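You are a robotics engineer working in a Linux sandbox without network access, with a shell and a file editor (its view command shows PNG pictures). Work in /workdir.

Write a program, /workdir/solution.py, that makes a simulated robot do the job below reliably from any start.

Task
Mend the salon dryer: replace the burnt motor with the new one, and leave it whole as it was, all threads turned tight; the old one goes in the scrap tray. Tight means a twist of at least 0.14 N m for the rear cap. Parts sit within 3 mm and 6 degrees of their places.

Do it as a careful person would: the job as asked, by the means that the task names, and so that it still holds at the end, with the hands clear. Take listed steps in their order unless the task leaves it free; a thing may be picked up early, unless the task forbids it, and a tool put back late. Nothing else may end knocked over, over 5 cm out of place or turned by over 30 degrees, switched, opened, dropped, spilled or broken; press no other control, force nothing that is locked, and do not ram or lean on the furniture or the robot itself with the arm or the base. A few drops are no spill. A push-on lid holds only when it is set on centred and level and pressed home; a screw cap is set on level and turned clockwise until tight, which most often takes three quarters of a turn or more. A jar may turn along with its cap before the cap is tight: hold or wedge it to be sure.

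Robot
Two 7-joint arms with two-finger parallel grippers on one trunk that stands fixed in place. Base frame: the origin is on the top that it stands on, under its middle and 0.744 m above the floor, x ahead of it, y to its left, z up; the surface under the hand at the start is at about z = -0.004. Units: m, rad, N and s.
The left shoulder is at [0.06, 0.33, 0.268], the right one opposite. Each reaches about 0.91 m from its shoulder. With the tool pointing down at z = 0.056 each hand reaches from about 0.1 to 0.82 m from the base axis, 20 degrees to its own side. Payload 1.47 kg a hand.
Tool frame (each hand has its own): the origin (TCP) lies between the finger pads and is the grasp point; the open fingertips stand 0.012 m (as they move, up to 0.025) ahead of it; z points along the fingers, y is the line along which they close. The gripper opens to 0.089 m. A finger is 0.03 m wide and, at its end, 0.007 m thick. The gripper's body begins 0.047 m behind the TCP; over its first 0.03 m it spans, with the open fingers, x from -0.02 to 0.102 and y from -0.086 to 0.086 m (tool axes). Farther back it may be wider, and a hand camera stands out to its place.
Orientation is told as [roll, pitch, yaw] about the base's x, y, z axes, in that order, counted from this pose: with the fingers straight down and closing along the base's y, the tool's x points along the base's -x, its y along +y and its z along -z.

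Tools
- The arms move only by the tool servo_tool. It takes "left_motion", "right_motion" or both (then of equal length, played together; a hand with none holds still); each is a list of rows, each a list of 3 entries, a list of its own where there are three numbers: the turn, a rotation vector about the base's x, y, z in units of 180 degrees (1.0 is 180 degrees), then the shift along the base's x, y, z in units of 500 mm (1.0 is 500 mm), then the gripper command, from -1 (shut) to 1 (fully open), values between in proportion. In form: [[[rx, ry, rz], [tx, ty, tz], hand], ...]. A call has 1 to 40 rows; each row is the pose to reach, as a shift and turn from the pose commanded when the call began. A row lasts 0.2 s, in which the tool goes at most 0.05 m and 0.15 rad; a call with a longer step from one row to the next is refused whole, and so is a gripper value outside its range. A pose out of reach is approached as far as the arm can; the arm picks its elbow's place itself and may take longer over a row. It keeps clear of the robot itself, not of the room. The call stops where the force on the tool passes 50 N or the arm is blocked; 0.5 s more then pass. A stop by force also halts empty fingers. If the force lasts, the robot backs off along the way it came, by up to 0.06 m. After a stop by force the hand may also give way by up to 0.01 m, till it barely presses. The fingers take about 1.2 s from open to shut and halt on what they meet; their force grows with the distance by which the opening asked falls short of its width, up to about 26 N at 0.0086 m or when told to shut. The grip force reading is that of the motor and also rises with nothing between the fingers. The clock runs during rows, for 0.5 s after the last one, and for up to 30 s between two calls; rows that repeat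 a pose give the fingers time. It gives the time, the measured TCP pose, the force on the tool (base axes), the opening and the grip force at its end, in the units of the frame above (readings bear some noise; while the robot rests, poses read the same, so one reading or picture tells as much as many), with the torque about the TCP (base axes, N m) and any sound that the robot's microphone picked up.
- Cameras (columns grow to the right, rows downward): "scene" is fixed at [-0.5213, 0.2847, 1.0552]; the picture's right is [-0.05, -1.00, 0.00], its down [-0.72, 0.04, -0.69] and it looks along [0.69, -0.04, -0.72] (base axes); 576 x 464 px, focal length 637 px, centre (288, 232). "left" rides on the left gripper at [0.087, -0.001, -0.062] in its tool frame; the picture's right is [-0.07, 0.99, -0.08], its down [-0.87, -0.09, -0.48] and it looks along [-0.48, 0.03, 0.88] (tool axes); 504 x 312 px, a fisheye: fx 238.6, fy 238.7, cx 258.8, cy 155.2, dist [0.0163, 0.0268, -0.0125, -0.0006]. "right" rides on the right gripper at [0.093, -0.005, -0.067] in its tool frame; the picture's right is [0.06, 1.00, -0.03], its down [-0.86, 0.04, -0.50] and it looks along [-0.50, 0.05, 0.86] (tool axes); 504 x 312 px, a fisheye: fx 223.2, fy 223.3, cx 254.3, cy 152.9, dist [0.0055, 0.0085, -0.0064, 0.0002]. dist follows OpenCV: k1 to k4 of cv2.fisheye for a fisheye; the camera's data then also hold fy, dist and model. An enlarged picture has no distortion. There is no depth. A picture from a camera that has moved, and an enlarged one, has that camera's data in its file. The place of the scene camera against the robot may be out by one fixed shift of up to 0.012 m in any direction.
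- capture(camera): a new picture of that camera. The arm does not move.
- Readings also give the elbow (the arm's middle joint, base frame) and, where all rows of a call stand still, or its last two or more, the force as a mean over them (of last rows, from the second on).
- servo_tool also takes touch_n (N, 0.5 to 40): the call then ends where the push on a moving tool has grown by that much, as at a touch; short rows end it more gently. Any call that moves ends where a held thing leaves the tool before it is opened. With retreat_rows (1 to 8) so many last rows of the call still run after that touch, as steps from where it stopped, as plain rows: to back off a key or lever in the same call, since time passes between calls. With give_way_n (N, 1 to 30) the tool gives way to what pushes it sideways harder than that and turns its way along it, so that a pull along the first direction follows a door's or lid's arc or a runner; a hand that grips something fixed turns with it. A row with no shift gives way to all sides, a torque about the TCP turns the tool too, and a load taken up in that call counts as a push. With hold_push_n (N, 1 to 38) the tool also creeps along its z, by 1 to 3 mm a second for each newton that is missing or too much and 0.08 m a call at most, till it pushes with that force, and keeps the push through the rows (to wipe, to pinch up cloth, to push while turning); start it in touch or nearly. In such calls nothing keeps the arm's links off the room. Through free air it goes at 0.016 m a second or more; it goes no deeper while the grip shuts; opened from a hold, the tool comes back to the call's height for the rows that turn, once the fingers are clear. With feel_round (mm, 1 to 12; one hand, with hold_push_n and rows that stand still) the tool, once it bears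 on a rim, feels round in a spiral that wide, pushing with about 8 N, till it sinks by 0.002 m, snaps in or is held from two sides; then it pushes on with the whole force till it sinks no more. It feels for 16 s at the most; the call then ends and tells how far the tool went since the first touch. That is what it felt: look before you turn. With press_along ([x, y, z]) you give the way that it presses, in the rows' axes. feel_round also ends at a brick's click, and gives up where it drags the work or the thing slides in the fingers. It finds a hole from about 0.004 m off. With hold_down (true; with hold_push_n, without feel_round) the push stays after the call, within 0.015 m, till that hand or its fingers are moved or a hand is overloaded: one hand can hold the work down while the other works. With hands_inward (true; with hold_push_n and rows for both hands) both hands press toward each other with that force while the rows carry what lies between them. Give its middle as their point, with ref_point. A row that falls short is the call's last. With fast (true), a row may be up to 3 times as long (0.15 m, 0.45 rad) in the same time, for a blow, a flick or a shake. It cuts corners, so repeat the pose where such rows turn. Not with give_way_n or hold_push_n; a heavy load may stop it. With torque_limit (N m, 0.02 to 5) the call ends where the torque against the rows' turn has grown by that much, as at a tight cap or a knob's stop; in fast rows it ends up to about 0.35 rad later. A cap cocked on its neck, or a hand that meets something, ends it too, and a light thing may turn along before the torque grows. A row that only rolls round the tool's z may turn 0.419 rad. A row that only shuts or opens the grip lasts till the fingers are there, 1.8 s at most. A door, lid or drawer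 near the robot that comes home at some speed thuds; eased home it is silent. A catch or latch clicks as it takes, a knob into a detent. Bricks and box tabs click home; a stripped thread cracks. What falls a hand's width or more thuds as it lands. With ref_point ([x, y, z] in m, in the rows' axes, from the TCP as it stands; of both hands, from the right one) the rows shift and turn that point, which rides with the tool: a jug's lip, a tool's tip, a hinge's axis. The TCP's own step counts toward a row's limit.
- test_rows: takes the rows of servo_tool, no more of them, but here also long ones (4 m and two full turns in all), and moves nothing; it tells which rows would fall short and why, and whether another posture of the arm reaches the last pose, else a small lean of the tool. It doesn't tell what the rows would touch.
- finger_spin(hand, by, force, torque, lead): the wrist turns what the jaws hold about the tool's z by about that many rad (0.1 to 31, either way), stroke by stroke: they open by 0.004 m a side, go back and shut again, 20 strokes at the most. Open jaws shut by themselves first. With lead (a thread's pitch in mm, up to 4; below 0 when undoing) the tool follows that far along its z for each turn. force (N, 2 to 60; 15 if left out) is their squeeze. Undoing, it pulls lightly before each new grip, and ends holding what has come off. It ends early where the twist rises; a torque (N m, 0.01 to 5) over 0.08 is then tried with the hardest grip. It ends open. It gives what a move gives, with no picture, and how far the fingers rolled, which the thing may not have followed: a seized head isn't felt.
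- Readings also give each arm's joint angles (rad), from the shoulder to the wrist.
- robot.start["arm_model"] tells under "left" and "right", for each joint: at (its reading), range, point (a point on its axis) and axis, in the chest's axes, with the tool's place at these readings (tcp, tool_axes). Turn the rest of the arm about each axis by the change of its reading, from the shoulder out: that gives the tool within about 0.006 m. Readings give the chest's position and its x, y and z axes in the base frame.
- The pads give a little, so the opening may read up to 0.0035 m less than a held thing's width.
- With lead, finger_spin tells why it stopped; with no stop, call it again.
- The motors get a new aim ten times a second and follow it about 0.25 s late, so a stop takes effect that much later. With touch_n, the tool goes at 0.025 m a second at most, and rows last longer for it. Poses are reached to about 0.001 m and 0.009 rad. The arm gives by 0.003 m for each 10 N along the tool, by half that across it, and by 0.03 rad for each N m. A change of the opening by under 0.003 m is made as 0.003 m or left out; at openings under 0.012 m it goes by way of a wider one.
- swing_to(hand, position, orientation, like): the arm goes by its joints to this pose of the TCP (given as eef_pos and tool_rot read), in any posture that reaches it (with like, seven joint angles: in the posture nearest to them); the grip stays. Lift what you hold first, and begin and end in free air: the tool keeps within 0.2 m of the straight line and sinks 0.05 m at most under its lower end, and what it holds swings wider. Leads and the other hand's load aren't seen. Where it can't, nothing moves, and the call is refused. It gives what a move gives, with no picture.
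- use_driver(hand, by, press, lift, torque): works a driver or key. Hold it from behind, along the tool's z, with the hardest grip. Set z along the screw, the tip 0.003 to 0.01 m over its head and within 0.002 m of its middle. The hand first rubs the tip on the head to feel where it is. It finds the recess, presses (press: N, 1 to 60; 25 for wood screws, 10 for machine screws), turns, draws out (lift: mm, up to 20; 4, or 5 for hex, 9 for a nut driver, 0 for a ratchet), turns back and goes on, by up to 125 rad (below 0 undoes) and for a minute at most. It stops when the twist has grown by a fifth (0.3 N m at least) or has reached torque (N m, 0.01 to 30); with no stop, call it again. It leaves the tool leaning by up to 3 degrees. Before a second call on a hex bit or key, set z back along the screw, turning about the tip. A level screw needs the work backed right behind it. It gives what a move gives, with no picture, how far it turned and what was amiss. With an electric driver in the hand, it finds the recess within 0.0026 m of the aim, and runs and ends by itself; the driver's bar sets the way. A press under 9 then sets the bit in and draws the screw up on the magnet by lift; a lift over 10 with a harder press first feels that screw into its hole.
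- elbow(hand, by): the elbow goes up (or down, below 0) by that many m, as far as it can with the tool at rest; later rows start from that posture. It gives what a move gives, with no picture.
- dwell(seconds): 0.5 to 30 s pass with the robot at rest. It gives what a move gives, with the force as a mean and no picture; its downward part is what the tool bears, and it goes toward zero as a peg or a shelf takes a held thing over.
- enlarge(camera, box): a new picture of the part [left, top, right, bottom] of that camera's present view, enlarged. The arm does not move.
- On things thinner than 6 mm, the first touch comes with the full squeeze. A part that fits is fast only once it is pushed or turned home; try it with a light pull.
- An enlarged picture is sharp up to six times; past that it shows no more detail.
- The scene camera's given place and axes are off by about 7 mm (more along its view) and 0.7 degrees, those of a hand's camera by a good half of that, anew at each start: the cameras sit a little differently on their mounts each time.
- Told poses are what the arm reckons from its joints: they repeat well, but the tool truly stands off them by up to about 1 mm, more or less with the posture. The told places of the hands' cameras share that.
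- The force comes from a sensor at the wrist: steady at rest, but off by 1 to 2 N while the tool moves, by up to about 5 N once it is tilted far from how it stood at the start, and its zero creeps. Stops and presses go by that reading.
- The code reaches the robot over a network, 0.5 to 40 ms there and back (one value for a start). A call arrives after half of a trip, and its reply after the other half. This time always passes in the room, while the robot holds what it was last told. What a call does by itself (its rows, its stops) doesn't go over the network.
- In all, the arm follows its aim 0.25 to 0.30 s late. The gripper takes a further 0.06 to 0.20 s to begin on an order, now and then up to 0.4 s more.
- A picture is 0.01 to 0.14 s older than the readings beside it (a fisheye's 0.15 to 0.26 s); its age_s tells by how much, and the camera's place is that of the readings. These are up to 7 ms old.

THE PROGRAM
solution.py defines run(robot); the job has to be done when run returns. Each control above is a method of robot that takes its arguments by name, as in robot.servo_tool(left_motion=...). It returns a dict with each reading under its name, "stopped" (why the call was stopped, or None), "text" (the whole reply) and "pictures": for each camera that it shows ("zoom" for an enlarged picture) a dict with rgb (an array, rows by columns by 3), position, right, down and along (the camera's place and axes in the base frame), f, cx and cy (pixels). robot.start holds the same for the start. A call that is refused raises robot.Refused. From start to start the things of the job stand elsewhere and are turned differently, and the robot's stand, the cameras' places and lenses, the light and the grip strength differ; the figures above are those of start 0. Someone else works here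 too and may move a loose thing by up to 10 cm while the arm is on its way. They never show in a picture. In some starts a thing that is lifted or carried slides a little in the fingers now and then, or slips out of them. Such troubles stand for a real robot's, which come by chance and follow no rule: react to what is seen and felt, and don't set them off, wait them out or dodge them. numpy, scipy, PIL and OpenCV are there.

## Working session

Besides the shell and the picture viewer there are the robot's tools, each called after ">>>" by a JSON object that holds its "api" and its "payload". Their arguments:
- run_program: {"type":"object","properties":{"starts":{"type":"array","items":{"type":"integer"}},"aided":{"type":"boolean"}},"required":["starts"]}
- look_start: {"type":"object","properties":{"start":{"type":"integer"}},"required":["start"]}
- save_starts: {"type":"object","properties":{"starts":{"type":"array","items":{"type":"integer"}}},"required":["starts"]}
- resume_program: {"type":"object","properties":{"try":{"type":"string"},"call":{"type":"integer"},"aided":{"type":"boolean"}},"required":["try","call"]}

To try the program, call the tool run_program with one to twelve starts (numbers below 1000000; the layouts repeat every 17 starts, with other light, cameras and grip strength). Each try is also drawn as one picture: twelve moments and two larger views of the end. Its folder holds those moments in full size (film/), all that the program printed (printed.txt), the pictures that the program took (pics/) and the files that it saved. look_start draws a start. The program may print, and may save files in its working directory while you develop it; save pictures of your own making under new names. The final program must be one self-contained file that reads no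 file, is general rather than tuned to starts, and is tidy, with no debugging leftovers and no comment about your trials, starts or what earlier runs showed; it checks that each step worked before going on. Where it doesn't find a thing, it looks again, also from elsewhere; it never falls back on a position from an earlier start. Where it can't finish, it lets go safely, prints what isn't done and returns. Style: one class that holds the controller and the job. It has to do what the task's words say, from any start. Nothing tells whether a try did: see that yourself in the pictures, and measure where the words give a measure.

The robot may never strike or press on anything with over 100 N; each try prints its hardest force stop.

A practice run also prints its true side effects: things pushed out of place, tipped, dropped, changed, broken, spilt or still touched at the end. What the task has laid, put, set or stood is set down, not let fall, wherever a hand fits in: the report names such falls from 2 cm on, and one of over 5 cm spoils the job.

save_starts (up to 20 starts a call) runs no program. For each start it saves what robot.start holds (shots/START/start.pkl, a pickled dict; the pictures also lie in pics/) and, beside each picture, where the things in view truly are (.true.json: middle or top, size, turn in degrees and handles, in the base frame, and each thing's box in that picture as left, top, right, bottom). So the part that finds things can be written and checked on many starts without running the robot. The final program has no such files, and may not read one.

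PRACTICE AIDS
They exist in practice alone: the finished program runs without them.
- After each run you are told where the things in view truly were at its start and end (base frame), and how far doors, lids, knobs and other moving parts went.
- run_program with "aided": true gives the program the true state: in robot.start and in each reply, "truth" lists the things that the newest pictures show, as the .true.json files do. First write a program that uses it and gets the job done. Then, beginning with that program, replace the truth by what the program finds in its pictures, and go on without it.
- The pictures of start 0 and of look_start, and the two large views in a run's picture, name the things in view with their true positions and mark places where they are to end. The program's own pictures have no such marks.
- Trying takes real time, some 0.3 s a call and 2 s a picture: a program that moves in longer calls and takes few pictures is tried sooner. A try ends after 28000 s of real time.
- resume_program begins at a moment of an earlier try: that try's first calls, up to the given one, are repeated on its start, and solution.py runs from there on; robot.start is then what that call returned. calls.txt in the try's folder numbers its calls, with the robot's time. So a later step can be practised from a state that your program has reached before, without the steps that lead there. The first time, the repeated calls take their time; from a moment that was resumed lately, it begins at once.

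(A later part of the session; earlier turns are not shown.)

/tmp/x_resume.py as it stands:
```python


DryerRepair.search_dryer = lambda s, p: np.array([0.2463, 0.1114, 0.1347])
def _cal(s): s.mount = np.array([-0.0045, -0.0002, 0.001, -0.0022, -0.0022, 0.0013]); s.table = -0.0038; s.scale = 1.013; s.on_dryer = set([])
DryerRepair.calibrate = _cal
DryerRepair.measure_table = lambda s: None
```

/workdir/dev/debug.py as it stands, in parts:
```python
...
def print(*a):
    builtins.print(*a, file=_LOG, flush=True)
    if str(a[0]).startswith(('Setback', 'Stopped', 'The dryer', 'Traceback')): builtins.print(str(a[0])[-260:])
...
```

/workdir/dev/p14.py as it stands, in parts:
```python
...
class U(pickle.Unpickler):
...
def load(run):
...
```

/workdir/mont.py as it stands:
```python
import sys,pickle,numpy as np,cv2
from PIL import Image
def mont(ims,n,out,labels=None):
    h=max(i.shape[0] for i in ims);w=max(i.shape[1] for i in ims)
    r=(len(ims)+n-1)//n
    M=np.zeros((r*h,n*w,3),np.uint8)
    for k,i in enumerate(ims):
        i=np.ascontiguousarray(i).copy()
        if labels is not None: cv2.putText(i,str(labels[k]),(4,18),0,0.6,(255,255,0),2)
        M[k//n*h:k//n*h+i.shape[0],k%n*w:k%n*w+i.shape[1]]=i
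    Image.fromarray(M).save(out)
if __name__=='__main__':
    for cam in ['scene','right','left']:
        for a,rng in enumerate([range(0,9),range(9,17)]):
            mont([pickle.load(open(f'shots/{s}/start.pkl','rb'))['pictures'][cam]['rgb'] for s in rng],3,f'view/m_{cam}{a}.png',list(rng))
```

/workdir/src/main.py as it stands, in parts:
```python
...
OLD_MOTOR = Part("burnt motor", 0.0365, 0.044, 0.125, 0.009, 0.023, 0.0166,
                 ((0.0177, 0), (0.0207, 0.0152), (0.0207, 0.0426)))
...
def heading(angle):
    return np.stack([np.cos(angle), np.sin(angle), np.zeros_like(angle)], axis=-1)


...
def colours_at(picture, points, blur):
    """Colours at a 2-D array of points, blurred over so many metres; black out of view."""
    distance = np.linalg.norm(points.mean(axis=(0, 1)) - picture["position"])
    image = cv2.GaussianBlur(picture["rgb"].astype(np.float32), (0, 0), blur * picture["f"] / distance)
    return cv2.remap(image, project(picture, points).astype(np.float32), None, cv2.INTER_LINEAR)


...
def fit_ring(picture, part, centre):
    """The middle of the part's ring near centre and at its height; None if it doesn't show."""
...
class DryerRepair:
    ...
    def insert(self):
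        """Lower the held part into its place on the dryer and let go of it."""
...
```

```bash
cd /workdir && cat dev/debug.py && cat show.py && cat dev/mkresume.py && sed -n 160,184p runs/039_start134/log.txt | cut -c1-330
```

```text
# ---- development logging
import builtins, functools, pickle, sys, traceback
_LOG = open('log.txt', 'w')
def print(*a):
    builtins.print(*a, file=_LOG, flush=True)
    if str(a[0]).startswith(('Setback', 'Stopped', 'The dryer', 'Traceback')): builtins.print(str(a[0])[-260:])
np.set_printoptions(precision=4, suppress=True, linewidth=220)
class Spy:
    def __init__(s, robot): s._r = robot; s.start = robot.start; s.Refused = robot.Refused; s.T = {}; s.n = 0
    def __getattr__(s, name):
        f = getattr(s._r, name)
        def g(**kw):
            s.n += 1
            try: r = f(**kw)
            except s.Refused as e: print('   REFUSED', name, str(e)[:200]); raise
            for t in r.get('truth', []): s.T[t['name']] = t
            if name in ('servo_tool', 'swing_to'):
                h = kw.get('hand') or ('left' if 'left_motion' in kw else 'right')
                who = '<'.join([f.name for f in traceback.extract_stack()[:-1] if f.name not in ('w', 'servo', 'move', 'call', 'attempt', 'run', '<genexpr>')][:-4:-1])
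                extra = [l[:150] for l in r['text'].split('\n') if not l.startswith(('left_', 'right_', 'chest', 'time')) and 'joints allow' not in l]
                extra = ['TOUCH' if 'as much as was asked' in e else e for e in extra]
                print(f"  {s.n} {r['time']} {h[0]} {who} p{np.round(np.array(r[h+'_eef_pos'])*1000,1)} r{r[h+'_tool_rot']} F{r[h+'_ft_force']} Tz{r[h+'_ft_torque'][2]} g{r[h+'_finger_gap']}", *extra)
            if name == 'test_rows' and 'every' not in r['text']: print('   TEST', r['text'][:200])
            return r
        return g
def _truth(self, part):
    t = self.robot.T.get(part.name)
    return '' if t is None else f"TRUE {t['centre']} top {t['foot_top_z'][1]} tilt {t['tilt']} yaw {t['yaw']}"
def _wrap(name, after):
    f = getattr(DryerRepair, name)
    @functools.wraps(f)
    def w(self, *a, **k):
        r = f(self, *a, **k); after(self, r, *a); return r
    setattr(DryerRepair, name, w)
PICS = []
_wrap('photo', lambda s, r, *a: PICS.append(dict(pic=r, args=a, pose=s.pose('left'), T=dict(s.robot.T), n=s.robot.n, table=s.table, scale=s.scale, held=(s.held and s.held.name, s.held_top, s.held_lean, None), who=[f.name for f in traceback.extract_stack() if f.name != 'w'][-6:-1])))
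_wrap('sight', lambda s, r, part, g, *a: print('SIGHT', part.name, g, '->', r, _truth(s, part)))
_wrap('search_lying', lambda s, r, p, *a: print('LYING', r, _truth(s, p)))
_wrap('stand_up', lambda s, r, p, *a: print('STOOD', r, _truth(s, p)))
_wrap('calibrate', lambda s, r: print('CALIB', s.axis, s.mount, _truth(s, CAP)))
_wrap('measure_table', lambda s, r: print('TABLE', round(s.table, 4), round(s.scale, 3), 'handle', np.degrees(s.handle), 'tray', s.tray))
_wrap('reach_for', lambda s, r, t, *a: print('REACH', t, np.array(r) - [s.mid_yaw('left', t), 0]))
_wrap('pick_up', lambda s, r, p: print('PICKED', p.name, s.held_top, s.held_lean, s.pose('left')[0] + s.pose('left')[1] @ s.held_top, _truth(s, p)))
_wrap('look_in_hand', lambda s, r: print('INHAND', s.held.name, s.held_top, round(s.held_lean, 3), s.pose('left')[0] + s.pose('left')[1] @ s.held_top, _truth(s, s.held)))
_wrap('top_on_dryer', lambda s, r, p: print('FELT', p.name, r, s.seat(p), _truth(s, p)))
_wrap('open_round', lambda s, r, p: s.robot.T and print('   open', p.name, _truth(s, p)))
_wrap('press_home', lambda s, r, p: print('PRESSED', p.name, round(s.pose('left')[0][2] - FINGERTIP - s.seat(p)[2], 4)))
def run(robot):
    if 'left' not in robot.start['pictures']: robot.start['pictures'].update(robot.capture(camera='left')['pictures'])
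    job = DryerRepair(Spy(robot))
    try: job.run()
    except Exception: print(traceback.format_exc())
    finally:
        pickle.dump(PICS, open('pics.pkl', 'wb'))
import sys,glob
from mont import *
ims=[];L=[]
for spec in sys.argv[2:]:
    run,sel=spec.split(':',1)
    P=pickle.load(open(sorted(glob.glob(f'runs/*{run}'))[-1]+'/pics.pkl','rb'))
    for i,p in enumerate(P):
        who=' '.join(p['who']);n=p['n'];N=len(P)
        if eval(sel): ims.append(cv2.resize(p['pic']['rgb'],None,fx=float(sys.argv[1]),fy=float(sys.argv[1]),interpolation=cv2.INTER_AREA));L.append(f'{run[-4:]} {n}')
mont(ims,min(len(ims),int(3.3/float(sys.argv[1]))),'view/a.png',L)
# mkresume.py RUN  -> /tmp/x_resume.py : restores the job's knowledge, parts listed in argv[2:] are still on the dryer
import sys,re
L=open(f'/workdir/runs/{sys.argv[1]}/log.txt').read()
m=re.search(r'CALIB \[(.*?)\] \[(.*?)\]',L);t=re.search(r'TABLE (\S+) (\S+)',L)
f=lambda s:[float(x) for x in s.split()]
open('/tmp/x_resume.py','w').write(f'''

DryerRepair.search_dryer = lambda s, p: np.array({f(m[1])})
def _cal(s): s.mount = np.array({f(m[2])}); s.table = {t[1]}; s.scale = {t[2]}; s.on_dryer = set([{",".join(sys.argv[2:])}])
DryerRepair.calibrate = _cal
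DryerRepair.measure_table = lambda s: None
''')
SIGHT burnt motor [0.1427 0.3803 0.0376] -> None TRUE [0.355, 0.33, 0.02] top 0.041 tilt 180 yaw -177.0
SIGHT burnt motor [0.0107 0.0603 0.0376] -> None TRUE [0.355, 0.33, 0.02] top 0.041 tilt 180 yaw -177.0
SIGHT burnt motor [0.0907 0.2843 0.0376] -> None TRUE [0.355, 0.33, 0.02] top 0.041 tilt 180 yaw -177.0
SIGHT burnt motor [0.7107 0.4963 0.0376] -> None TRUE [0.355, 0.33, 0.02] top 0.041 tilt 180 yaw -177.0
  204 337.7 l swing<try_swing<go_to_lookout p[233.1  61.  420.4] r[-0.002, 0.303, 2.142] F[-0.1, 0.9, 0.1] Tz-0.03 g0.0888
SIGHT burnt motor [0.1107 0.0963 0.0376] -> None TRUE [0.355, 0.33, 0.02] top 0.041 tilt 180 yaw -177.0
SIGHT burnt motor [0.4467 0.1603 0.0376] -> None TRUE [0.355, 0.33, 0.02] top 0.041 tilt 180 yaw -177.0
SIGHT burnt motor [0.3627 0.3363 0.0376] -> None TRUE [0.355, 0.33, 0.02] top 0.041 tilt 180 yaw -177.0
SIGHT burnt motor [ 0.1307 -0.2597  0.0376] -> None TRUE [0.355, 0.33, 0.02] top 0.041 tilt 180 yaw -177.0
SIGHT burnt motor [-0.0093 -0.3157  0.0376] -> None TRUE [0.355, 0.33, 0.02] top 0.041 tilt 180 yaw -177.0
SIGHT burnt motor [0.1227 0.2643 0.0376] -> None TRUE [0.355, 0.33, 0.02] top 0.041 tilt 180 yaw -177.0
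SIGHT burnt motor [0.1307 0.3563 0.0376] -> None TRUE [0.355, 0.33, 0.02] top 0.041 tilt 180 yaw -177.0
SIGHT burnt motor [-0.1533  0.1283  0.0376] -> None TRUE [0.355, 0.33, 0.02] top 0.041 tilt 180 yaw -177.0
SIGHT burnt motor [ 0.0627 -0.0077  0.0376] -> None TRUE [0.355, 0.33, 0.02] top 0.041 tilt 180 yaw -177.0
  225 350.7 l grip<lookouts<search_part p[233.   60.9 420.3] r[-0.002, 0.303, 2.142] F[-0.2, 1.0, 0.1] Tz-0.02 g0.0
  226 353.3 l swing<try_swing<go_to_lookout p[379.4 329.  419.9] r[-0.003, 0.296, -3.142] F[-0.5, 0.6, -0.4] Tz-0.03 g0.0
SIGHT burnt motor [0.4467 0.1603 0.0376] -> None TRUE [0.355, 0.33, 0.02] top 0.041 tilt 180 yaw -177.0
SIGHT burnt motor [0.1027 0.1043 0.0376] -> None TRUE [0.355, 0.33, 0.02] top 0.041 tilt 180 yaw -177.0
SIGHT burnt motor [0.3627 0.3363 0.0376] -> None TRUE [0.355, 0.33, 0.02] top 0.041 tilt 180 yaw -177.0
SIGHT burnt motor [0.2107 0.3043 0.0376] -> None TRUE [0.355, 0.33, 0.02] top 0.041 tilt 180 yaw -177.0
SIGHT burnt motor [-0.0453  0.0123  0.0376] -> None TRUE [0.355, 0.33, 0.02] top 0.041 tilt 180 yaw -177.0
SIGHT burnt motor [ 0.1787 -0.0197  0.0376] -> None TRUE [0.355, 0.33, 0.02] top 0.041 tilt 180 yaw -177.0
SIGHT burnt motor [0.2267 0.0203 0.0376] -> None TRUE [0.355, 0.33, 0.02] top 0.041 tilt 180 yaw -177.0
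SIGHT burnt motor [0.4907 0.2643 0.0376] -> None TRUE [0.355, 0.33, 0.02] top 0.041 tilt 180 yaw -177.0
SIGHT burnt motor [ 0.0147 -0.2517  0.0376] -> None TRUE [0.355, 0.33, 0.02] top 0.041 tilt 180 yaw -177.0
```

```bash
cd /workdir && sed -n 125,158p runs/039_start134/log.txt | cut -c1-300; python show.py 1.0 "039_start134:len(p['args'])>0 and abs(p['args'][0][0]-0.36)<0.03 and abs(p['args'][0][1]-0.335)<0.03"
```

```text
  141 277.8 r hold_dryer<take_off<scrap_old_motor p[262.7  56.1  91.9] r[0.452, -0.002, -0.607] F[-2.4, -4.5, 10.4] Tz-0.06 g0.0
  142 279.9 l swing<go_over<top_on_dryer p[325.3 113.8 215.6] r[-0.002, 0.003, -2.412] F[0.1, 0.4, 0.2] Tz0.0 g0.0159
  143 281.5 l move_clear<top_on_dryer<take_off p[325.  114.9 188.4] r[0.002, -0.002, -2.412] F[0.1, 0.8, 0.0] Tz0.01 g0.0159
  144 282.7 l grip<feel_top<top_on_dryer p[325.  114.9 188.4] r[0.002, -0.002, -2.412] F[0.0, 0.8, -0.1] Tz0.01 g0.0
  145 288.8 l lower<feel_top<top_on_dryer p[324.9 114.9 133.2] r[0.002, -0.002, -2.412] F[0.0, 0.6, 0.1] Tz0.01 g0.0
  146 289.5 l top_on_dryer<take_off<scrap_old_motor p[324.3 115.1 145.5] r[0.003, 0.0, -2.412] F[0.1, 0.7, -0.2] Tz0.0 g0.0
FELT burnt motor None [0.3247 0.1145 0.1152] TRUE [0.355, 0.33, 0.02] top 0.041 tilt 180 yaw -177.0
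  147 292.2 r park_right<scrap_old_motor<<module> p[263.1  55.5 447.4] r[0.448, 0.0, -0.605] F[-0.4, 0.1, 0.1] Tz-0.02 g0.0
  148 294.1 r swing<park_right<scrap_old_motor p[ 196.9 -157.8  550.3] r[0.005, -0.004, 0.204] F[-0.2, 0.3, 0.2] Tz0.0 g0.0
  149 296.0 l grip<lookouts<search_tray p[324.3 115.  145.2] r[0.002, -0.002, -2.412] F[-0.1, 0.6, -0.1] Tz0.0 g0.0888
  150 297.5 l rise<go_to_lookout<lookouts p[324.3 114.9 325.2] r[0.002, 0.0, -2.412] F[0.3, 0.7, -0.2] Tz-0.01 g0.0888
  151 299.9 l swing<try_swing<go_to_lookout p[232.5  60.  419.9] r[0.002, 0.297, 2.14] F[-0.2, 1.1, 0.4] Tz-0.01 g0.0888
  154 302.3 l grip<open_round<pick_up p[232.9  60.  419.7] r[-0.002, 0.299, 2.142] F[-0.2, 0.9, 0.1] Tz0.0 g0.0507
   open burnt motor TRUE [0.355, 0.33, 0.02] top 0.041 tilt 180 yaw -177.0
  155 304.0 l swing<try_swing<reach_for p[349.2 261.5 215.4] r[0.003, 0.0, 2.909] F[0.2, 0.6, 0.2] Tz0.0 g0.0507
REACH [0.3493 0.2612 0.0466] [0. 0.]
SIGHT burnt motor [0.3493 0.2612 0.0376] -> None TRUE [0.355, 0.33, 0.02] top 0.041 tilt 180 yaw -177.0
  159 306.7 l grip<lookouts<search_part p[349.4 261.3 215.9] r[0.002, 0.002, 2.908] F[0.2, 0.5, 0.1] Tz0.0 g0.0888
  160 307.9 l rise<go_to_lookout<lookouts p[348.8 261.2 325.5] r[0.002, 0.004, 2.908] F[-0.1, 0.8, -0.1] Tz-0.01 g0.0888
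  161 309.5 l swing<try_swing<go_to_lookout p[360.8 220.1 418.9] r[-0.002, 0.298, 2.794] F[-0.3, 0.9, -0.1] Tz-0.03 g0.0888
SIGHT burnt motor [0.4467 0.1603 0.0376] -> None TRUE [0.355, 0.33, 0.02] top 0.041 tilt 180 yaw -177.0
SIGHT burnt motor [0.1067 0.1003 0.0376] -> None TRUE [0.355, 0.33, 0.02] top 0.041 tilt 180 yaw -177.0
SIGHT burnt motor [0.3827 0.3403 0.0376] -> None TRUE [0.355, 0.33, 0.02] top 0.041 tilt 180 yaw -177.0
SIGHT burnt motor [0.2347 0.5043 0.0376] -> None TRUE [0.355, 0.33, 0.02] top 0.041 tilt 180 yaw -177.0
SIGHT burnt motor [-0.2653  0.1483  0.0376] -> None TRUE [0.355, 0.33, 0.02] top 0.041 tilt 180 yaw -177.0
SIGHT burnt motor [0.1427 0.3683 0.0376] -> None TRUE [0.355, 0.33, 0.02] top 0.041 tilt 180 yaw -177.0
SIGHT burnt motor [ 0.1827 -0.0077  0.0376] -> None TRUE [0.355, 0.33, 0.02] top 0.041 tilt 180 yaw -177.0
SIGHT burnt motor [0.0147 0.2763 0.0376] -> None TRUE [0.355, 0.33, 0.02] top 0.041 tilt 180 yaw -177.0
SIGHT burnt motor [0.1347 0.2803 0.0376] -> None TRUE [0.355, 0.33, 0.02] top 0.041 tilt 180 yaw -177.0
  183 323.8 l swing<try_swing<go_to_lookout p[365.4 423.9 419.4] r[-0.002, 0.3, -2.845] F[-0.4, 0.6, -0.4] Tz-0.03 g0.0888
SIGHT burnt motor [0.4467 0.1603 0.0376] -> None TRUE [0.355, 0.33, 0.02] top 0.041 tilt 180 yaw -177.0
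SIGHT burnt motor [0.3587 0.3363 0.0376] -> None TRUE [0.355, 0.33, 0.02] top 0.041 tilt 180 yaw -177.0
SIGHT burnt motor [0.1027 0.1043 0.0376] -> None TRUE [0.355, 0.33, 0.02] top 0.041 tilt 180 yaw -177.0
SIGHT burnt motor [0.8547 0.2043 0.0376] -> None TRUE [0.355, 0.33, 0.02] top 0.041 tilt 180 yaw -177.0
```

View /workdir/view/a.png

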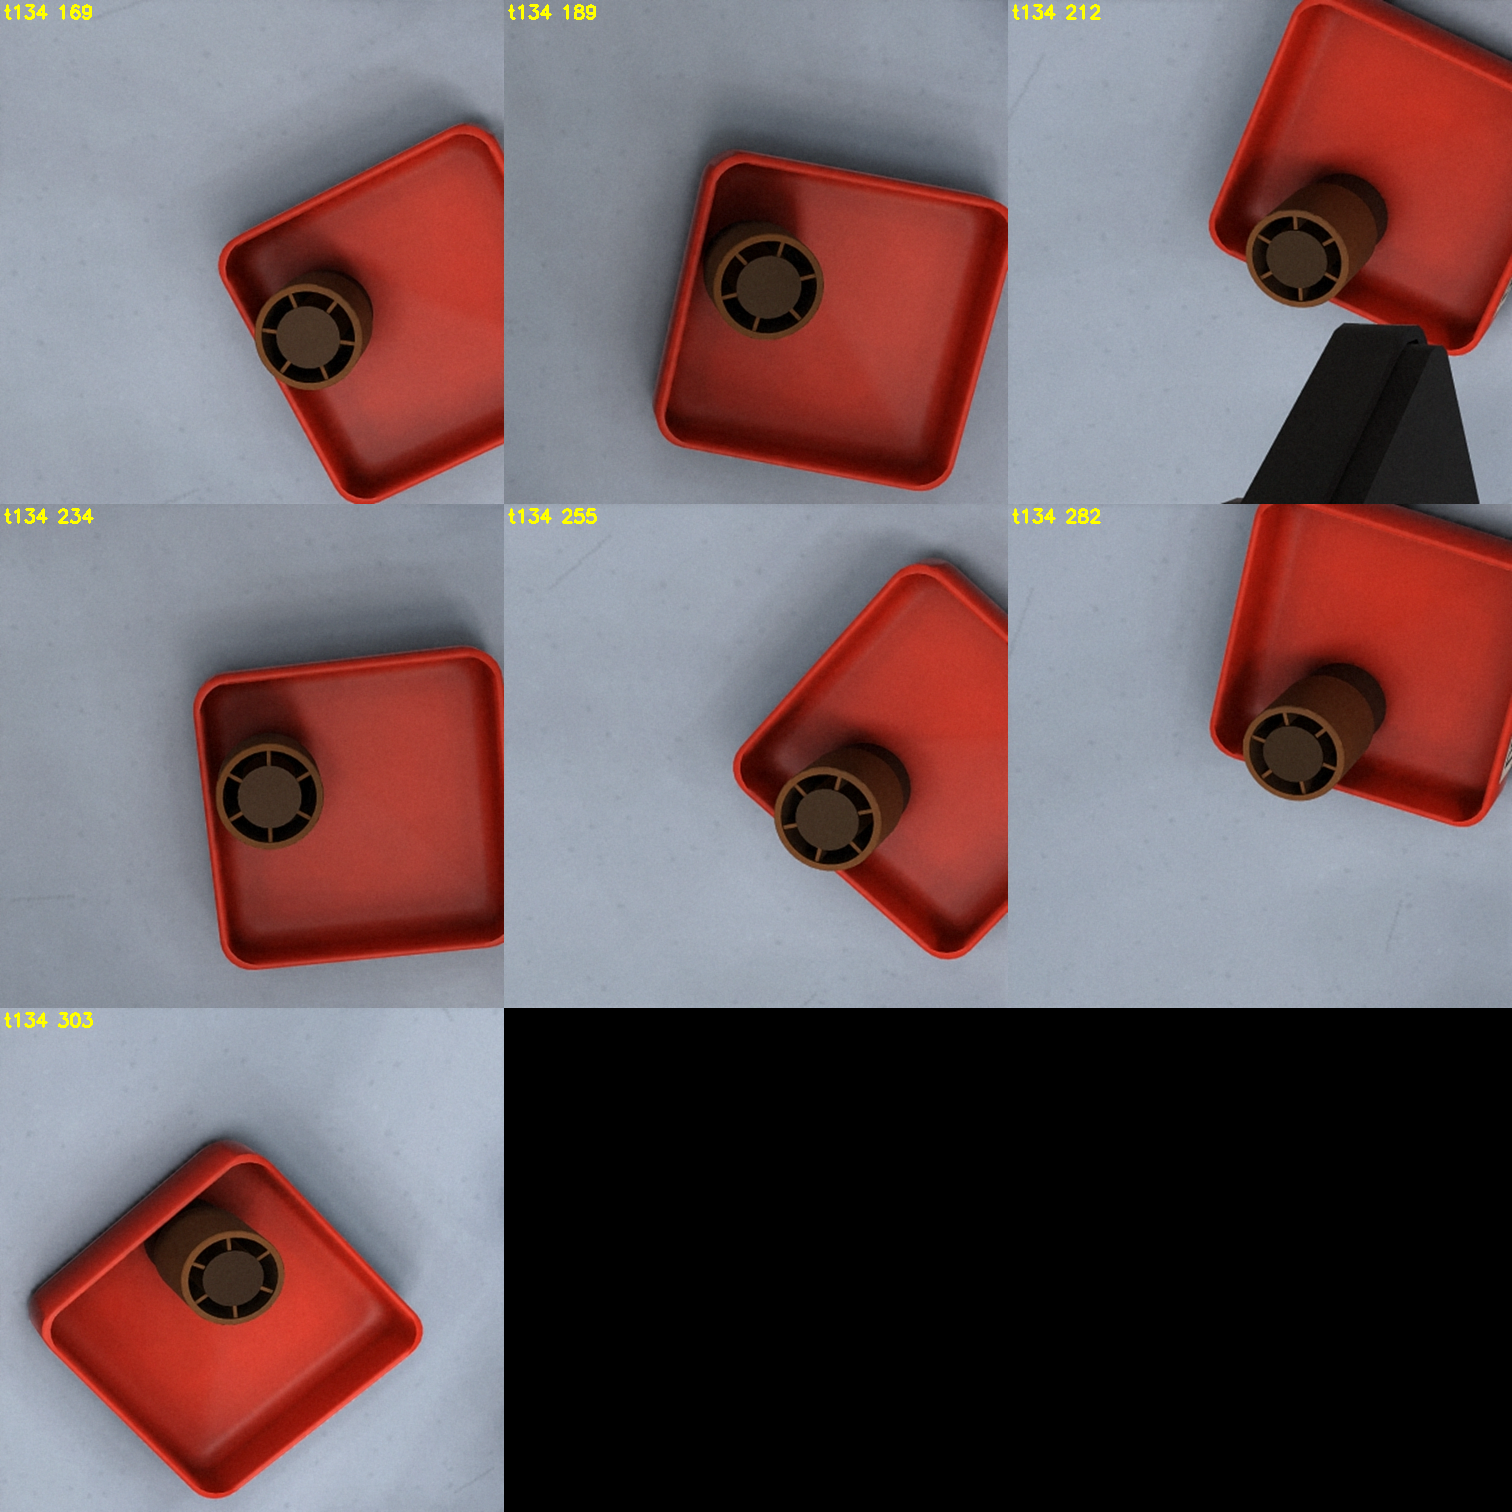

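```bash
cd /workdir && grep -H "^Setback" runs/0[23]*/log.txt | cut -c1-170 | sed 's/runs\///; s/\/log.txt//' | tail -70; cat dev/x_topple2.py; cat dev/p14.py | head -30; cat dev/ed.py
```

```text
028_start1:Setback: stopped (left hand): the held thing left the tool; the commanded pose is now the measured one
028_start14:Setback: stopped in row 21 (left hand): the force on the tool passed its limit at 50 N (the readings are from after the stop); the commanded pose
028_start14:Setback: the burnt motor does not part from the lint filter
028_start14:Setback: the burnt motor does not part from the lint filter
028_start14:Setback: the burnt motor does not part from the lint filter
028_start14:Setback: the burnt motor does not part from the lint filter
028_start7:Setback: the left hand fell short
028_start7:Setback: the burnt motor does not part from the lint filter
028_start7:Setback: the burnt motor does not part from the lint filter
028_start7:Setback: the burnt motor does not part from the lint filter
028_start7:Setback: the burnt motor does not part from the lint filter
028_start9:Setback: stopped in row 5 (left hand): the held thing left the tool; the commanded pose is now the measured one
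028_start9:Setback: stopped in row 5 (left hand): the held thing left the tool; the commanded pose is now the measured one
028_start9:Setback: the left hand fell short
028_start9:Setback: stopped (left hand): the held thing left the tool; the commanded pose is now the measured one
029_start10:Setback: the lint filter does not show clearly in the fingers
029_start10:Setback: the lint filter does not enter its place
029_start10:Setback: the lint filter does not enter its place
029_start10:Setback: the lint filter does not enter its place
029_start10:Setback: the lint filter does not enter its place
029_start13:Setback: the rear cap does not run down its thread
029_start13:Setback: the rear cap does not run down its thread
029_start14:Setback: the rear cap does not run down its thread
029_start14:Setback: the rear cap does not run down its thread
029_start14:Setback: the rear cap does not run down its thread
029_start14:Setback: the rear cap does not sit as low as it did
031_start102:Setback: stopped (left hand): the held thing left the tool; the commanded pose is now the measured one
031_start106:Setback: stopped in row 5 (left hand): the held thing left the tool; the commanded pose is now the measured one
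031_start108:Setback: the left hand fell short
031_start108:Setback: the left hand fell short
031_start108:Setback: the left hand fell short
031_start108:Setback: the left hand fell short
031_start108:Setback: the left hand fell short
032_start10:Setback: stopped in row 5 (left hand): the held thing left the tool; the commanded pose is now the measured one
032_start10:Setback: stopped in row 5 (left hand): the held thing left the tool; the commanded pose is now the measured one
033_start5:Setback: stopped in row 20 (left hand): the held thing left the tool; the commanded pose is now the measured one
033_start8:Setback: stopped in row 11 (left hand): the arm was blocked; the commanded pose is now the measured one
037_start102:Setback: stopped (left hand): the held thing left the tool; the commanded pose is now the measured one
038_start112:Setback: toppled on purpose
038_start112:Setback: stopped in row 11 (left hand): the arm was blocked; the commanded pose is now the measured one
038_start113:Setback: toppled on purpose
038_start113:Setback: stopped in row 4 (left hand): the held thing left the tool; the commanded pose is now the measured one
038_start113:Setback: toppled on purpose
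038_start114:Setback: toppled on purpose
038_start114:Setback: toppled on purpose
038_start115:Setback: toppled on purpose
038_start115:Setback: stopped in row 1 (left hand): the held thing left the tool; the commanded pose is now the measured one
038_start115:Setback: toppled on purpose
038_start121:Setback: stopped in row 11 (left hand): the arm was blocked; the commanded pose is now the measured one
038_start121:Setback: toppled on purpose
038_start121:Setback: stopped in row 4 (left hand): the held thing left the tool; the commanded pose is now the measured one
038_start123:Setback: toppled on purpose
038_start123:Setback: toppled on purpose
038_start126:Setback: toppled on purpose
038_start126:Setback: the fingers did not close on the motor's can
038_start126:Setback: stopped in row 5 (left hand): the held thing left the tool; the commanded pose is now the measured one
038_start126:Setback: toppled on purpose
039_start134:Setback: stopped (left hand): the held thing left the tool; the commanded pose is now the measured one

def topple(self, roll):
    part = self.held
    spot, _ = self.free_spot()
    for r in (roll, -roll, 1.6, -1.6, 2.2, -2.2):
        yaw = self.mid_yaw("left", spot) + r
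        ax = tool_axes(yaw, -1.42)
        if span(spot - 0.15 * ax[:, 2] - self.axis) < 0.22: continue
        self.go_over(spot, yaw)
        if self.in_reach("left", [(spot + 0.12 * UP, ax), (spot + 0.045 * UP, ax)]): break
    self.move("left", spot + 0.12 * UP, ax)
    self.lower("left", spot[2] + 0.04, 3)
    self.open_round(part); self.on_dryer.discard(part); self.places[part] = spot + 0.04 * UP
    self.rise()
    raise Setback('toppled on purpose')
DONE = set()
def _after(s, r, p):
    if p in MOTORS and p not in DONE:
        DONE.add(p); s.park_right(); topple(s, np.random.default_rng(int(s.axis[0] * 1e6) + len(DONE)).uniform(-2.8, 2.8))
_wrap('take_off', lambda s, r, p: r and _after(s, r, p))
_wrap('pick_up', _after)
import sys,pickle,glob,time,collections;sys.path.insert(0,'src')
from main import *
class U(pickle.Unpickler):
    def find_class(s,m,n):
        if n=='Part': return lambda *a: a
        return super().find_class(m,n)
def load(run):
    P=U(open(f'{run}/pics.pkl','rb')).load()
    s=object.__new__(DryerRepair);s.table=0
    s.map=level_grid(np.array([0.06,0.33,0])+0.25*heading(SURVEY[1]),0.56,0.004)
    pictures=[p['pic'] for p in P[:3]];self=s
    middle = span(self.map - self.map.mean(axis=(0, 1)) + 0.08 * heading(SURVEY[1])) < 0.25
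    votes = np.sum([bare_table(picture, self.map_at(0), middle) for picture in pictures], axis=0)
    patches, _ = ndimage.label(ndimage.binary_opening(votes > 0, iterations=2))
    self.bare = patches == 1 + np.bincount(patches[middle], minlength=2)[1:].argmax()
    self.free = self.bare & (votes > 1)
    cells = 0.09 / grid_step(self.map)
    self.bench = ndimage.distance_transform_edt(ndimage.distance_transform_edt(~self.bare) <= cells) > cells
    return s,P
if __name__=='__main__':
  for run in sorted(sum([glob.glob(g) for g in sys.argv[1:]],[])):
    s,P=load(run);part=NEW_MOTOR;out=[]
    for i,p in enumerate(P):
        if not (i<3 or p['who'][-1]=='lookouts' and 'search_part' in p['who']) or 'new motor' not in p['T']: continue
        s.table=P[-1]['table'];T=np.array(p['T']['new motor']['centre'])
        r = span(level_grid(0.0, 0.06, grid_step(s.map)))
        clutter = ~bare_table(p['pic'], s.map_at(part.height / 2), s.free)
        inland=(ndimage.distance_transform_edt(s.bench)*0.004>0.02)&(span(s.map-[0.06,0.33,0])<0.7)
        res=[]
        for w,least,apart in((1,0.2,0.06),(0.5,0.4,0.06)):
class Ed:
    def __init__(s,f='/workdir/src/main.py'): s.f=f;s.s=open(f).read()
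    def rep(s,a,b,n=1):
        assert s.s.count(a)==n,(a,s.s.count(a)); s.s=s.s.replace(a,b)
    def between(s,a,b,new):
        i=s.s.index(a);j=s.s.index(b,i); s.s=s.s[:i]+new+s.s[j:]
    def save(s): open(s.f,'w').write(s.s)
```

```bash
cd /workdir && for r in 033_start8 038_start112 038_start121; do echo == $r; grep -B6 -A4 "^Setback.*blocked" runs/$r/log.txt | cut -c1-260; done; echo; grep -B8 -A3 "did not close" runs/038_start126/log.txt | cut -c1-240; echo; grep -h "left the tool" runs/0[23]*/log.txt | grep -v ^Setback | cut -c1-200
```

```text
== 033_start8
  184 314.7 l rise<pick_up<f p[197.  164.6 217.3] r[-0.002, 0.002, 1.466] F[0.2, 0.1, -0.7] Tz0.0 g0.0352
PICKED new motor [ 0.0004 -0.      0.0097] 0.0 [0.197  0.1642 0.2076] TRUE [0.197, 0.164, 0.186] top 0.208 tilt 0 yaw -65.0
  185 317.4 l swing<go_over<reach_for p[530.6 363.5 216.3] r[-0.001, 0.002, 2.414] F[-0.3, 0.4, -1.0] Tz0.0 g0.0352
REACH [0.5309 0.3643 0.0213] [-0.8  0. ]
  189 322.5 l swing<go_over<topple p[530.8 364.  216.3] r[-0.002, 0.002, -1.072] F[0.1, 0.3, -1.0] Tz0.01 g0.0352
  191 325.6 l topple<f<<module> p[531.2 363.1 118.4] r[0.033, 1.416, -1.033] F[-0.1, 0.5, -1.7] Tz0.02 g0.0348 the left wrist leant on something, up to 13 N stops so far: 1 stopped in row 11 (left hand): the arm was blocked; the commanded pose is now the measu
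Setback: stopped in row 11 (left hand): the arm was blocked; the commanded pose is now the measured one
  192 327.7 l rise<go_over<reach_for p[532.3 364.1 216. ] r[0.033, 1.414, -1.032] F[-0.5, 0.2, -1.8] Tz-0.05 g0.0348 stops so far: 1
   REFUSED swing_to it found no way there; nothing moved
   REFUSED swing_to it found no way there; nothing moved
   REFUSED swing_to it found no way there; nothing moved
== 038_start112
  223 373.2 l rise<pick_up<set_in p[217.4  34.6 210.6] r[0.003, -0.002, 2.058] F[0.2, -0.1, -1.4] Tz0.01 g0.0367
PICKED new motor [ 0.     -0.      0.0091] 0.0 [0.2174 0.0346 0.2015] TRUE [0.217, 0.035, 0.18] top 0.202 tilt 0 yaw 138.0
  224 376.1 l swing<try_swing<reach_for p[322.6 564.7 211.5] r[0.002, -0.003, -3.016] F[0.0, -0.3, -1.3] Tz0.0 g0.0367
REACH [0.323  0.5642 0.0163] [-0.6  0. ]
  228 380.7 l swing<go_over<topple p[322.7 564.1 211.3] r[0.0, 0.0, -0.53] F[-0.3, -0.2, -1.2] Tz0.01 g0.0367
  230 383.8 l topple<_after<set_in p[322.9 563.6 110.6] r[-0.042, 1.412, -0.572] F[-0.2, 1.0, -0.3] Tz0.13 g0.0367 the left wrist leant on something, up to 79 N stops so far: 1 stopped in row 11 (left hand): the arm was blocked; the commanded pose is now the m
Setback: stopped in row 11 (left hand): the arm was blocked; the commanded pose is now the measured one
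  231 384.9 l rise<reach_for<free_spot p[322.7 563.7 212. ] r[-0.047, 1.41, -0.578] F[-0.1, 1.3, -0.3] Tz0.17 g0.0367 stops so far: 1
  232 389.9 l swing<try_swing<reach_for p[323.3 564.2 210.9] r[-0.004, 0.002, -3.014] F[-0.3, -0.1, -1.2] Tz0.01 g0.0367 stops so far: 1
REACH [0.323  0.5642 0.0163] [-0.6  0. ]
  236 397.2 l move_clear<put_down<put_aside p[322.7 564.2  69.1] r[-0.002, 0.002, -3.014] F[-0.1, -0.2, -1.0] Tz0.01 g0.0367 stops so far: 1
== 038_start121
  134 257.1 r park_right<_after<<lambda> p[315.1  95.2 443.1] r[0.449, -0.002, -0.372] F[0.4, 0.2, 0.0] Tz0.02 g0.0
  135 259.1 r swing<park_right<_after p[ 196.8 -158.3  550. ] r[-0.002, -0.002, 0.196] F[0.0, -0.2, 0.0] Tz0.0 g0.0
  136 262.3 l swing<try_swing<reach_for p[486.3 404.7 217.5] r[0.0, 0.002, -2.968] F[0.2, 0.1, -0.7] Tz0.0 g0.0375
REACH [0.4868 0.4044 0.0228] [0. 0.]
  140 266.2 l swing<go_over<topple p[487.2 404.2 218.2] r[0.002, 0.002, -1.173] F[0.6, 0.0, -0.5] Tz0.01 g0.0375
  142 268.9 l topple<_after<<lambda> p[487.3 404.5 136.2] r[-0.01, 1.145, -1.184] F[0.6, 0.1, -0.5] Tz0.01 g0.0375 the left wrist leant on something, up to 14 N stops so far: 1 stopped in row 11 (left hand): the arm was blocked; the commanded pose is now the m
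Setback: stopped in row 11 (left hand): the arm was blocked; the commanded pose is now the measured one
  143 270.1 l rise<reach_for<free_spot p[487.1 403.9 218.1] r[-0.012, 1.143, -1.184] F[0.3, 0.2, -1.1] Tz-0.03 g0.0375 stops so far: 1
  144 274.1 l swing<try_swing<reach_for p[487.2 404.3 217.7] r[0.003, 0.003, -2.967] F[0.4, -0.1, -0.7] Tz0.01 g0.0375 stops so far: 1
REACH [0.4868 0.4044 0.0228] [0. 0.]
  148 281.5 l move_clear<put_down<put_aside p[487.  404.3  76.5] r[0.003, 0.003, -2.966] F[0.4, 0.2, -0.8] Tz0.0 g0.0375 stops so far: 1

LYING (array([0.2749, 0.4574, 0.0156]), np.float64(5.1312680008633285)) TRUE [0.279, 0.451, 0.015] top 0.036 tilt 90 yaw 25.0
  319 404.6 l grip<open_round<stand_up p[343.1 474.7 353.9] r[0.002, 0.0, 0.204] F[-0.6, 0.0, -0.6] Tz0.01 g0.0588
   open motor's can 
  320 410.4 l swing<try_swing<reach_for p[275.3 457.3 213.9] r[0.0, -0.002, 2.075] F[-0.2, 0.1, -0.3] Tz0.01 g0.0588
REACH [0.2749 0.4574 0.0276] [-1.6  0. ]
  322 416.4 l move_clear<stand_up<search_part p[274.5 457.   77.3] r[0.0, -0.002, 2.077] F[-0.4, -0.1, -0.8] Tz0.02 g0.0588
  323 422.0 l lower<stand_up<search_part p[275.4 457.8  28. ] r[0.0, -0.002, 2.077] F[-0.5, -0.2, -0.2] Tz0.0 g0.0588
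  324 423.6 l grip<squeeze<stand_up p[275.4 457.8  28. ] r[0.0, -0.002, 2.077] F[-0.5, 0.0, -0.4] Tz0.01 g0.0
Setback: the fingers did not close on the motor's can
  325 425.0 l grip<recover<<module> p[275.4 457.8  27.9] r[0.0, -0.002, 2.077] F[-0.6, 0.2, -0.2] Tz0.01 g0.016
  326 426.6 l rise<recover<<module> p[274.5 456.9 214.4] r[-0.002, -0.002, 2.077] F[-0.8, -0.3, -0.3] Tz0.01 g0.016
  327 428.3 l grip<lookouts<search_tray p[274.6 456.9 214.3] r[0.0, -0.002, 2.077] F[-0.7, -0.1, -0.4] Tz0.0 g0.0883

  215 321.5 l swing<go_over<look_down_on p[140.8 147.9 216.4] r[0.002, -0.274, 2.169] F[0.1, -0.4, 0.1] Tz-0.01 g0.0 heard: thud stopped (left hand): the held thing left the tool; the commanded pose i
  170 298.4 l rise<pick_up<set_in p[115.5  -6.4 217.6] r[0.0, 0.0, 1.74] F[-0.1, -0.2, 0.1] Tz0.0 g0.0053 heard: thud stopped in row 5 (left hand): the held thing left the tool; the commanded pose is 
  204 331.7 l rise<pick_up<set_in p[ 83.3  -7.8 200.3] r[0.003, -0.001, 2.438] F[-0.2, 0.1, 0.3] Tz0.01 g0.0079 stopped in row 5 (left hand): the held thing left the tool; the commanded pose is now th
  267 400.1 l swing<go_over<look_down_on p[174.5  -0.2 218.6] r[-0.004, -0.004, -2.874] F[2.1, 1.3, 0.6] Tz0.01 g0.0127 heard: thud stopped (left hand): the held thing left the tool; the commanded pos
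  134 252.2 l swing<go_over<reach_for p[267.6 194.5 222.3] r[0.003, -0.002, -2.663] F[0.1, 0.6, -0.3] Tz-0.02 g0.0008 heard: thud stopped (left hand): the held thing left the tool; the commanded pose 
  190 316.2 l rise<pick_up<set_in p[186.2  84.5 186.8] r[0.0, 0.004, 2.047] F[0.1, 0.3, 0.4] Tz-0.01 g0.0 stopped in row 5 (left hand): the held thing left the tool; the commanded pose is now the meas
  164 300.4 l rise<pick_up<f p[217.3  34.2 186. ] r[0.002, 0.002, 2.058] F[0.3, 0.3, -0.8] Tz0.0 g0.0 stopped in row 5 (left hand): the held thing left the tool; the commanded pose is now the measured
  181 319.8 l rise<pick_up<f p[223.8  41.6 194.3] r[0.002, 0.004, 2.283] F[0.3, 0.3, -0.9] Tz0.0 g0.0 stopped in row 5 (left hand): the held thing left the tool; the commanded pose is now the measured
  174 312.0 l lower<topple<f p[386.7 412.4  76.3] r[0.019, 1.421, -0.875] F[0.3, -0.5, 0.1] Tz0.06 g0.0 stopped in row 20 (left hand): the held thing left the tool; the commanded pose is now the measu
  217 451.5 l swing<try_swing<reach_for p[445.1 297.6 254.9] r[0.009, 0.014, -2.655] F[0.7, -0.1, 0.9] Tz-0.02 g0.0043 heard: thud stopped (left hand): the held thing left the tool; the commanded pose
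  357 460.3 l rise<pick_up<scrap_old_motor p[452.4 250.6 169.4] r[0.002, 0.15, -1.337] F[-0.2, 0.1, -0.2] Tz0.0 g0.0043 stopped in row 4 (left hand): the held thing left the tool; the commanded pose i
  373 489.2 l rise<pick_up<set_in p[ 13.  183.1  99.2] r[0.0, -0.298, 1.265] F[0.4, 0.2, -0.3] Tz0.02 g0.0 stopped in row 1 (left hand): the held thing left the tool; the commanded pose is now the mea
  420 570.5 l rise<pick_up<set_in p[466.8 416.3 175.2] r[-0.003, -0.002, 0.752] F[0.0, 0.0, -0.6] Tz0.0 g0.0 stops so far: 1 stopped in row 4 (left hand): the held thing left the tool; the commanded p
  554 646.0 l rise<pick_up<set_in p[326.  182.  188.3] r[-0.001, 0.002, 2.04] F[-0.4, 0.2, -0.6] Tz0.01 g0.0 stopped in row 5 (left hand): the held thing left the tool; the commanded pose is now the m
  134 253.3 l swing<try_swing<reach_for p[349.1 261.2 216.6] r[0.0, 0.002, -3.14] F[0.0, 0.5, 0.1] Tz-0.01 g0.0 heard: thud stopped (left hand): the held thing left the tool; the commanded pose is now
```

```bash
cd /workdir && cp src/main.py src/v4.py && grep TABLE runs/039_start134/log.txt && cat > dev/p20.py <<'E'
import sys;sys.path.insert(0,'dev')
from p14 import *
P=U(open('runs/039_start134/pics.pkl','rb')).load()
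for p in P:
    if p['n'] in (189,234,169):
        c=np.array([0.355,0.33,0.041])
        foot=OLD_MOTOR._replace(name='f',ring=0.018)
        c=fit_ring(p['pic'],foot,c);print(c)
        rr=np.arange(0.009,0.023,0.0005);sp=heading(np.linspace(0,2*np.pi,180,endpoint=False))
        col=colours_at(p['pic'],c+sp[:,None]*rr[:,None],0.0001)
        print([(round(r*1000/p['scale'],1),tuple(np.median(col[:,i],axis=0).astype(int).tolist())) for i,r in enumerate(rr)])
E
python dev/p20.py; python show.py 0.8 "038_start113:p['who'][-1]=='search_lying'" "038_start114:p['who'][-1]=='search_lying'" "038_start114:'search_part' in who and len(p['args'])>0 and 'new motor' in p['T'] and abs(p['args'][0][0]-p['T']['new motor']['centre'][0])+abs(p['args'][0][1]-p['T']['new motor']['centre'][1])<0.06 and p['T']['new motor']['tilt']>50"
```

```text
TABLE -0.0045 0.958 handle -138.0 tray (array([0.3447, 0.2883, 0.0117]), np.float64(0.06000000000000005))
[0.35373235 0.3302785  0.041     ]
[(np.float64(9.4), (72, 52, 38)), (np.float64(9.9), (72, 52, 38)), (np.float64(10.4), (72, 52, 39)), (np.float64(11.0), (72, 52, 38)), (np.float64(11.5), (73, 54, 41)), (np.float64(12.0), (53, 39, 29)), (np.float64(12.5), (14, 6, 2)), (np.float64(13.1), (8, 2, 0)), (np.float64(13.6), (8, 3, 1)), (np.float64(14.1), (8, 3, 1)), (np.float64(14.6), (7, 3, 1)), (np.float64(15.1), (7, 3, 1)), (np.float64(15.7), (8, 4, 1)), (np.float64(16.2), (11, 5, 2)), (np.float64(16.7), (13, 6, 3)), (np.float64(17.2), (14, 3, 0)), (np.float64(17.8), (55, 31, 16)), (np.float64(18.3), (107, 69, 43)), (np.float64(18.8), (112, 68, 38)), (np.float64(19.3), (112, 67, 37)), (np.float64(19.8), (109, 67, 39)), (np.float64(20.4), (101, 57, 34)), (np.float64(20.9), (82, 37, 19)), (np.float64(21.4), (83, 32, 18)), (np.float64(21.9), (91,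 33, 21)), (np.float64(22.5), (94, 34, 22)), (np.float64(23.0), (103, 33, 26)), (np.float64(23.5), (111, 34, 29))]
[0.35419134 0.32945552 0.041     ]
[(np.float64(9.4), (57, 41, 28)), (np.float64(9.9), (57, 41, 29)), (np.float64(10.4), (57, 41, 29)), (np.float64(11.0), (57, 41, 29)), (np.float64(11.5), (58, 42, 31)), (np.float64(12.0), (43, 31, 23)), (np.float64(12.5), (11, 4, 1)), (np.float64(13.1), (6, 2, 0)), (np.float64(13.6), (6, 2, 1)), (np.float64(14.1), (6, 2, 1)), (np.float64(14.6), (6, 3, 1)), (np.float64(15.1), (6, 3, 1)), (np.float64(15.7), (6, 3, 1)), (np.float64(16.2), (8, 4, 2)), (np.float64(16.7), (10, 4, 2)), (np.float64(17.2), (11, 2, 0)), (np.float64(17.8), (41, 22, 10)), (np.float64(18.3), (87, 55, 34)), (np.float64(18.8), (91, 54, 29)), (np.float64(19.3), (91, 54, 28)), (np.float64(19.8), (91, 53, 29)), (np.float64(20.4), (92, 46, 26)), (np.float64(20.9), (116, 47, 34)), (np.float64(21.4), (124, 44, 35)), (np.float64(21.9), (125, 43, 35)), (np.float64(22.5), (125, 43, 34)), (np.float64(23.0), (127, 43, 35)), (np.float64(23.5), (127, 43, 34))]
[0.3542121  0.32972909 0.041     ]
[(np.float64(9.4), (66, 48, 35)), (np.float64(9.9), (66, 48, 36)), (np.float64(10.4), (66, 48, 36)), (np.float64(11.0), (66, 48, 35)), (np.float64(11.5), (68, 51, 39)), (np.float64(12.0), (51, 37, 28)), (np.float64(12.5), (14, 5, 2)), (np.float64(13.1), (7, 2, 0)), (np.float64(13.6), (5, 3, 1)), (np.float64(14.1), (5, 2, 1)), (np.float64(14.6), (4, 2, 1)), (np.float64(15.1), (5, 2, 1)), (np.float64(15.7), (5, 3, 1)), (np.float64(16.2), (5, 3, 1)), (np.float64(16.7), (7, 3, 2)), (np.float64(17.2), (9, 2, 0)), (np.float64(17.8), (46, 26, 13)), (np.float64(18.3), (96, 61, 38)), (np.float64(18.8), (100, 60, 33)), (np.float64(19.3), (100, 59, 32)), (np.float64(19.8), (101, 59, 33)),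 (np.float64(20.4), (91, 49, 28)), (np.float64(20.9), (81, 30, 16)), (np.float64(21.4), (81, 27, 16)), (np.float64(21.9), (87, 25, 17)), (np.float64(22.5), (104, 26, 18)), (np.float64(23.0), (120, 38, 30)), (np.float64(23.5), (128, 46, 38))]
```

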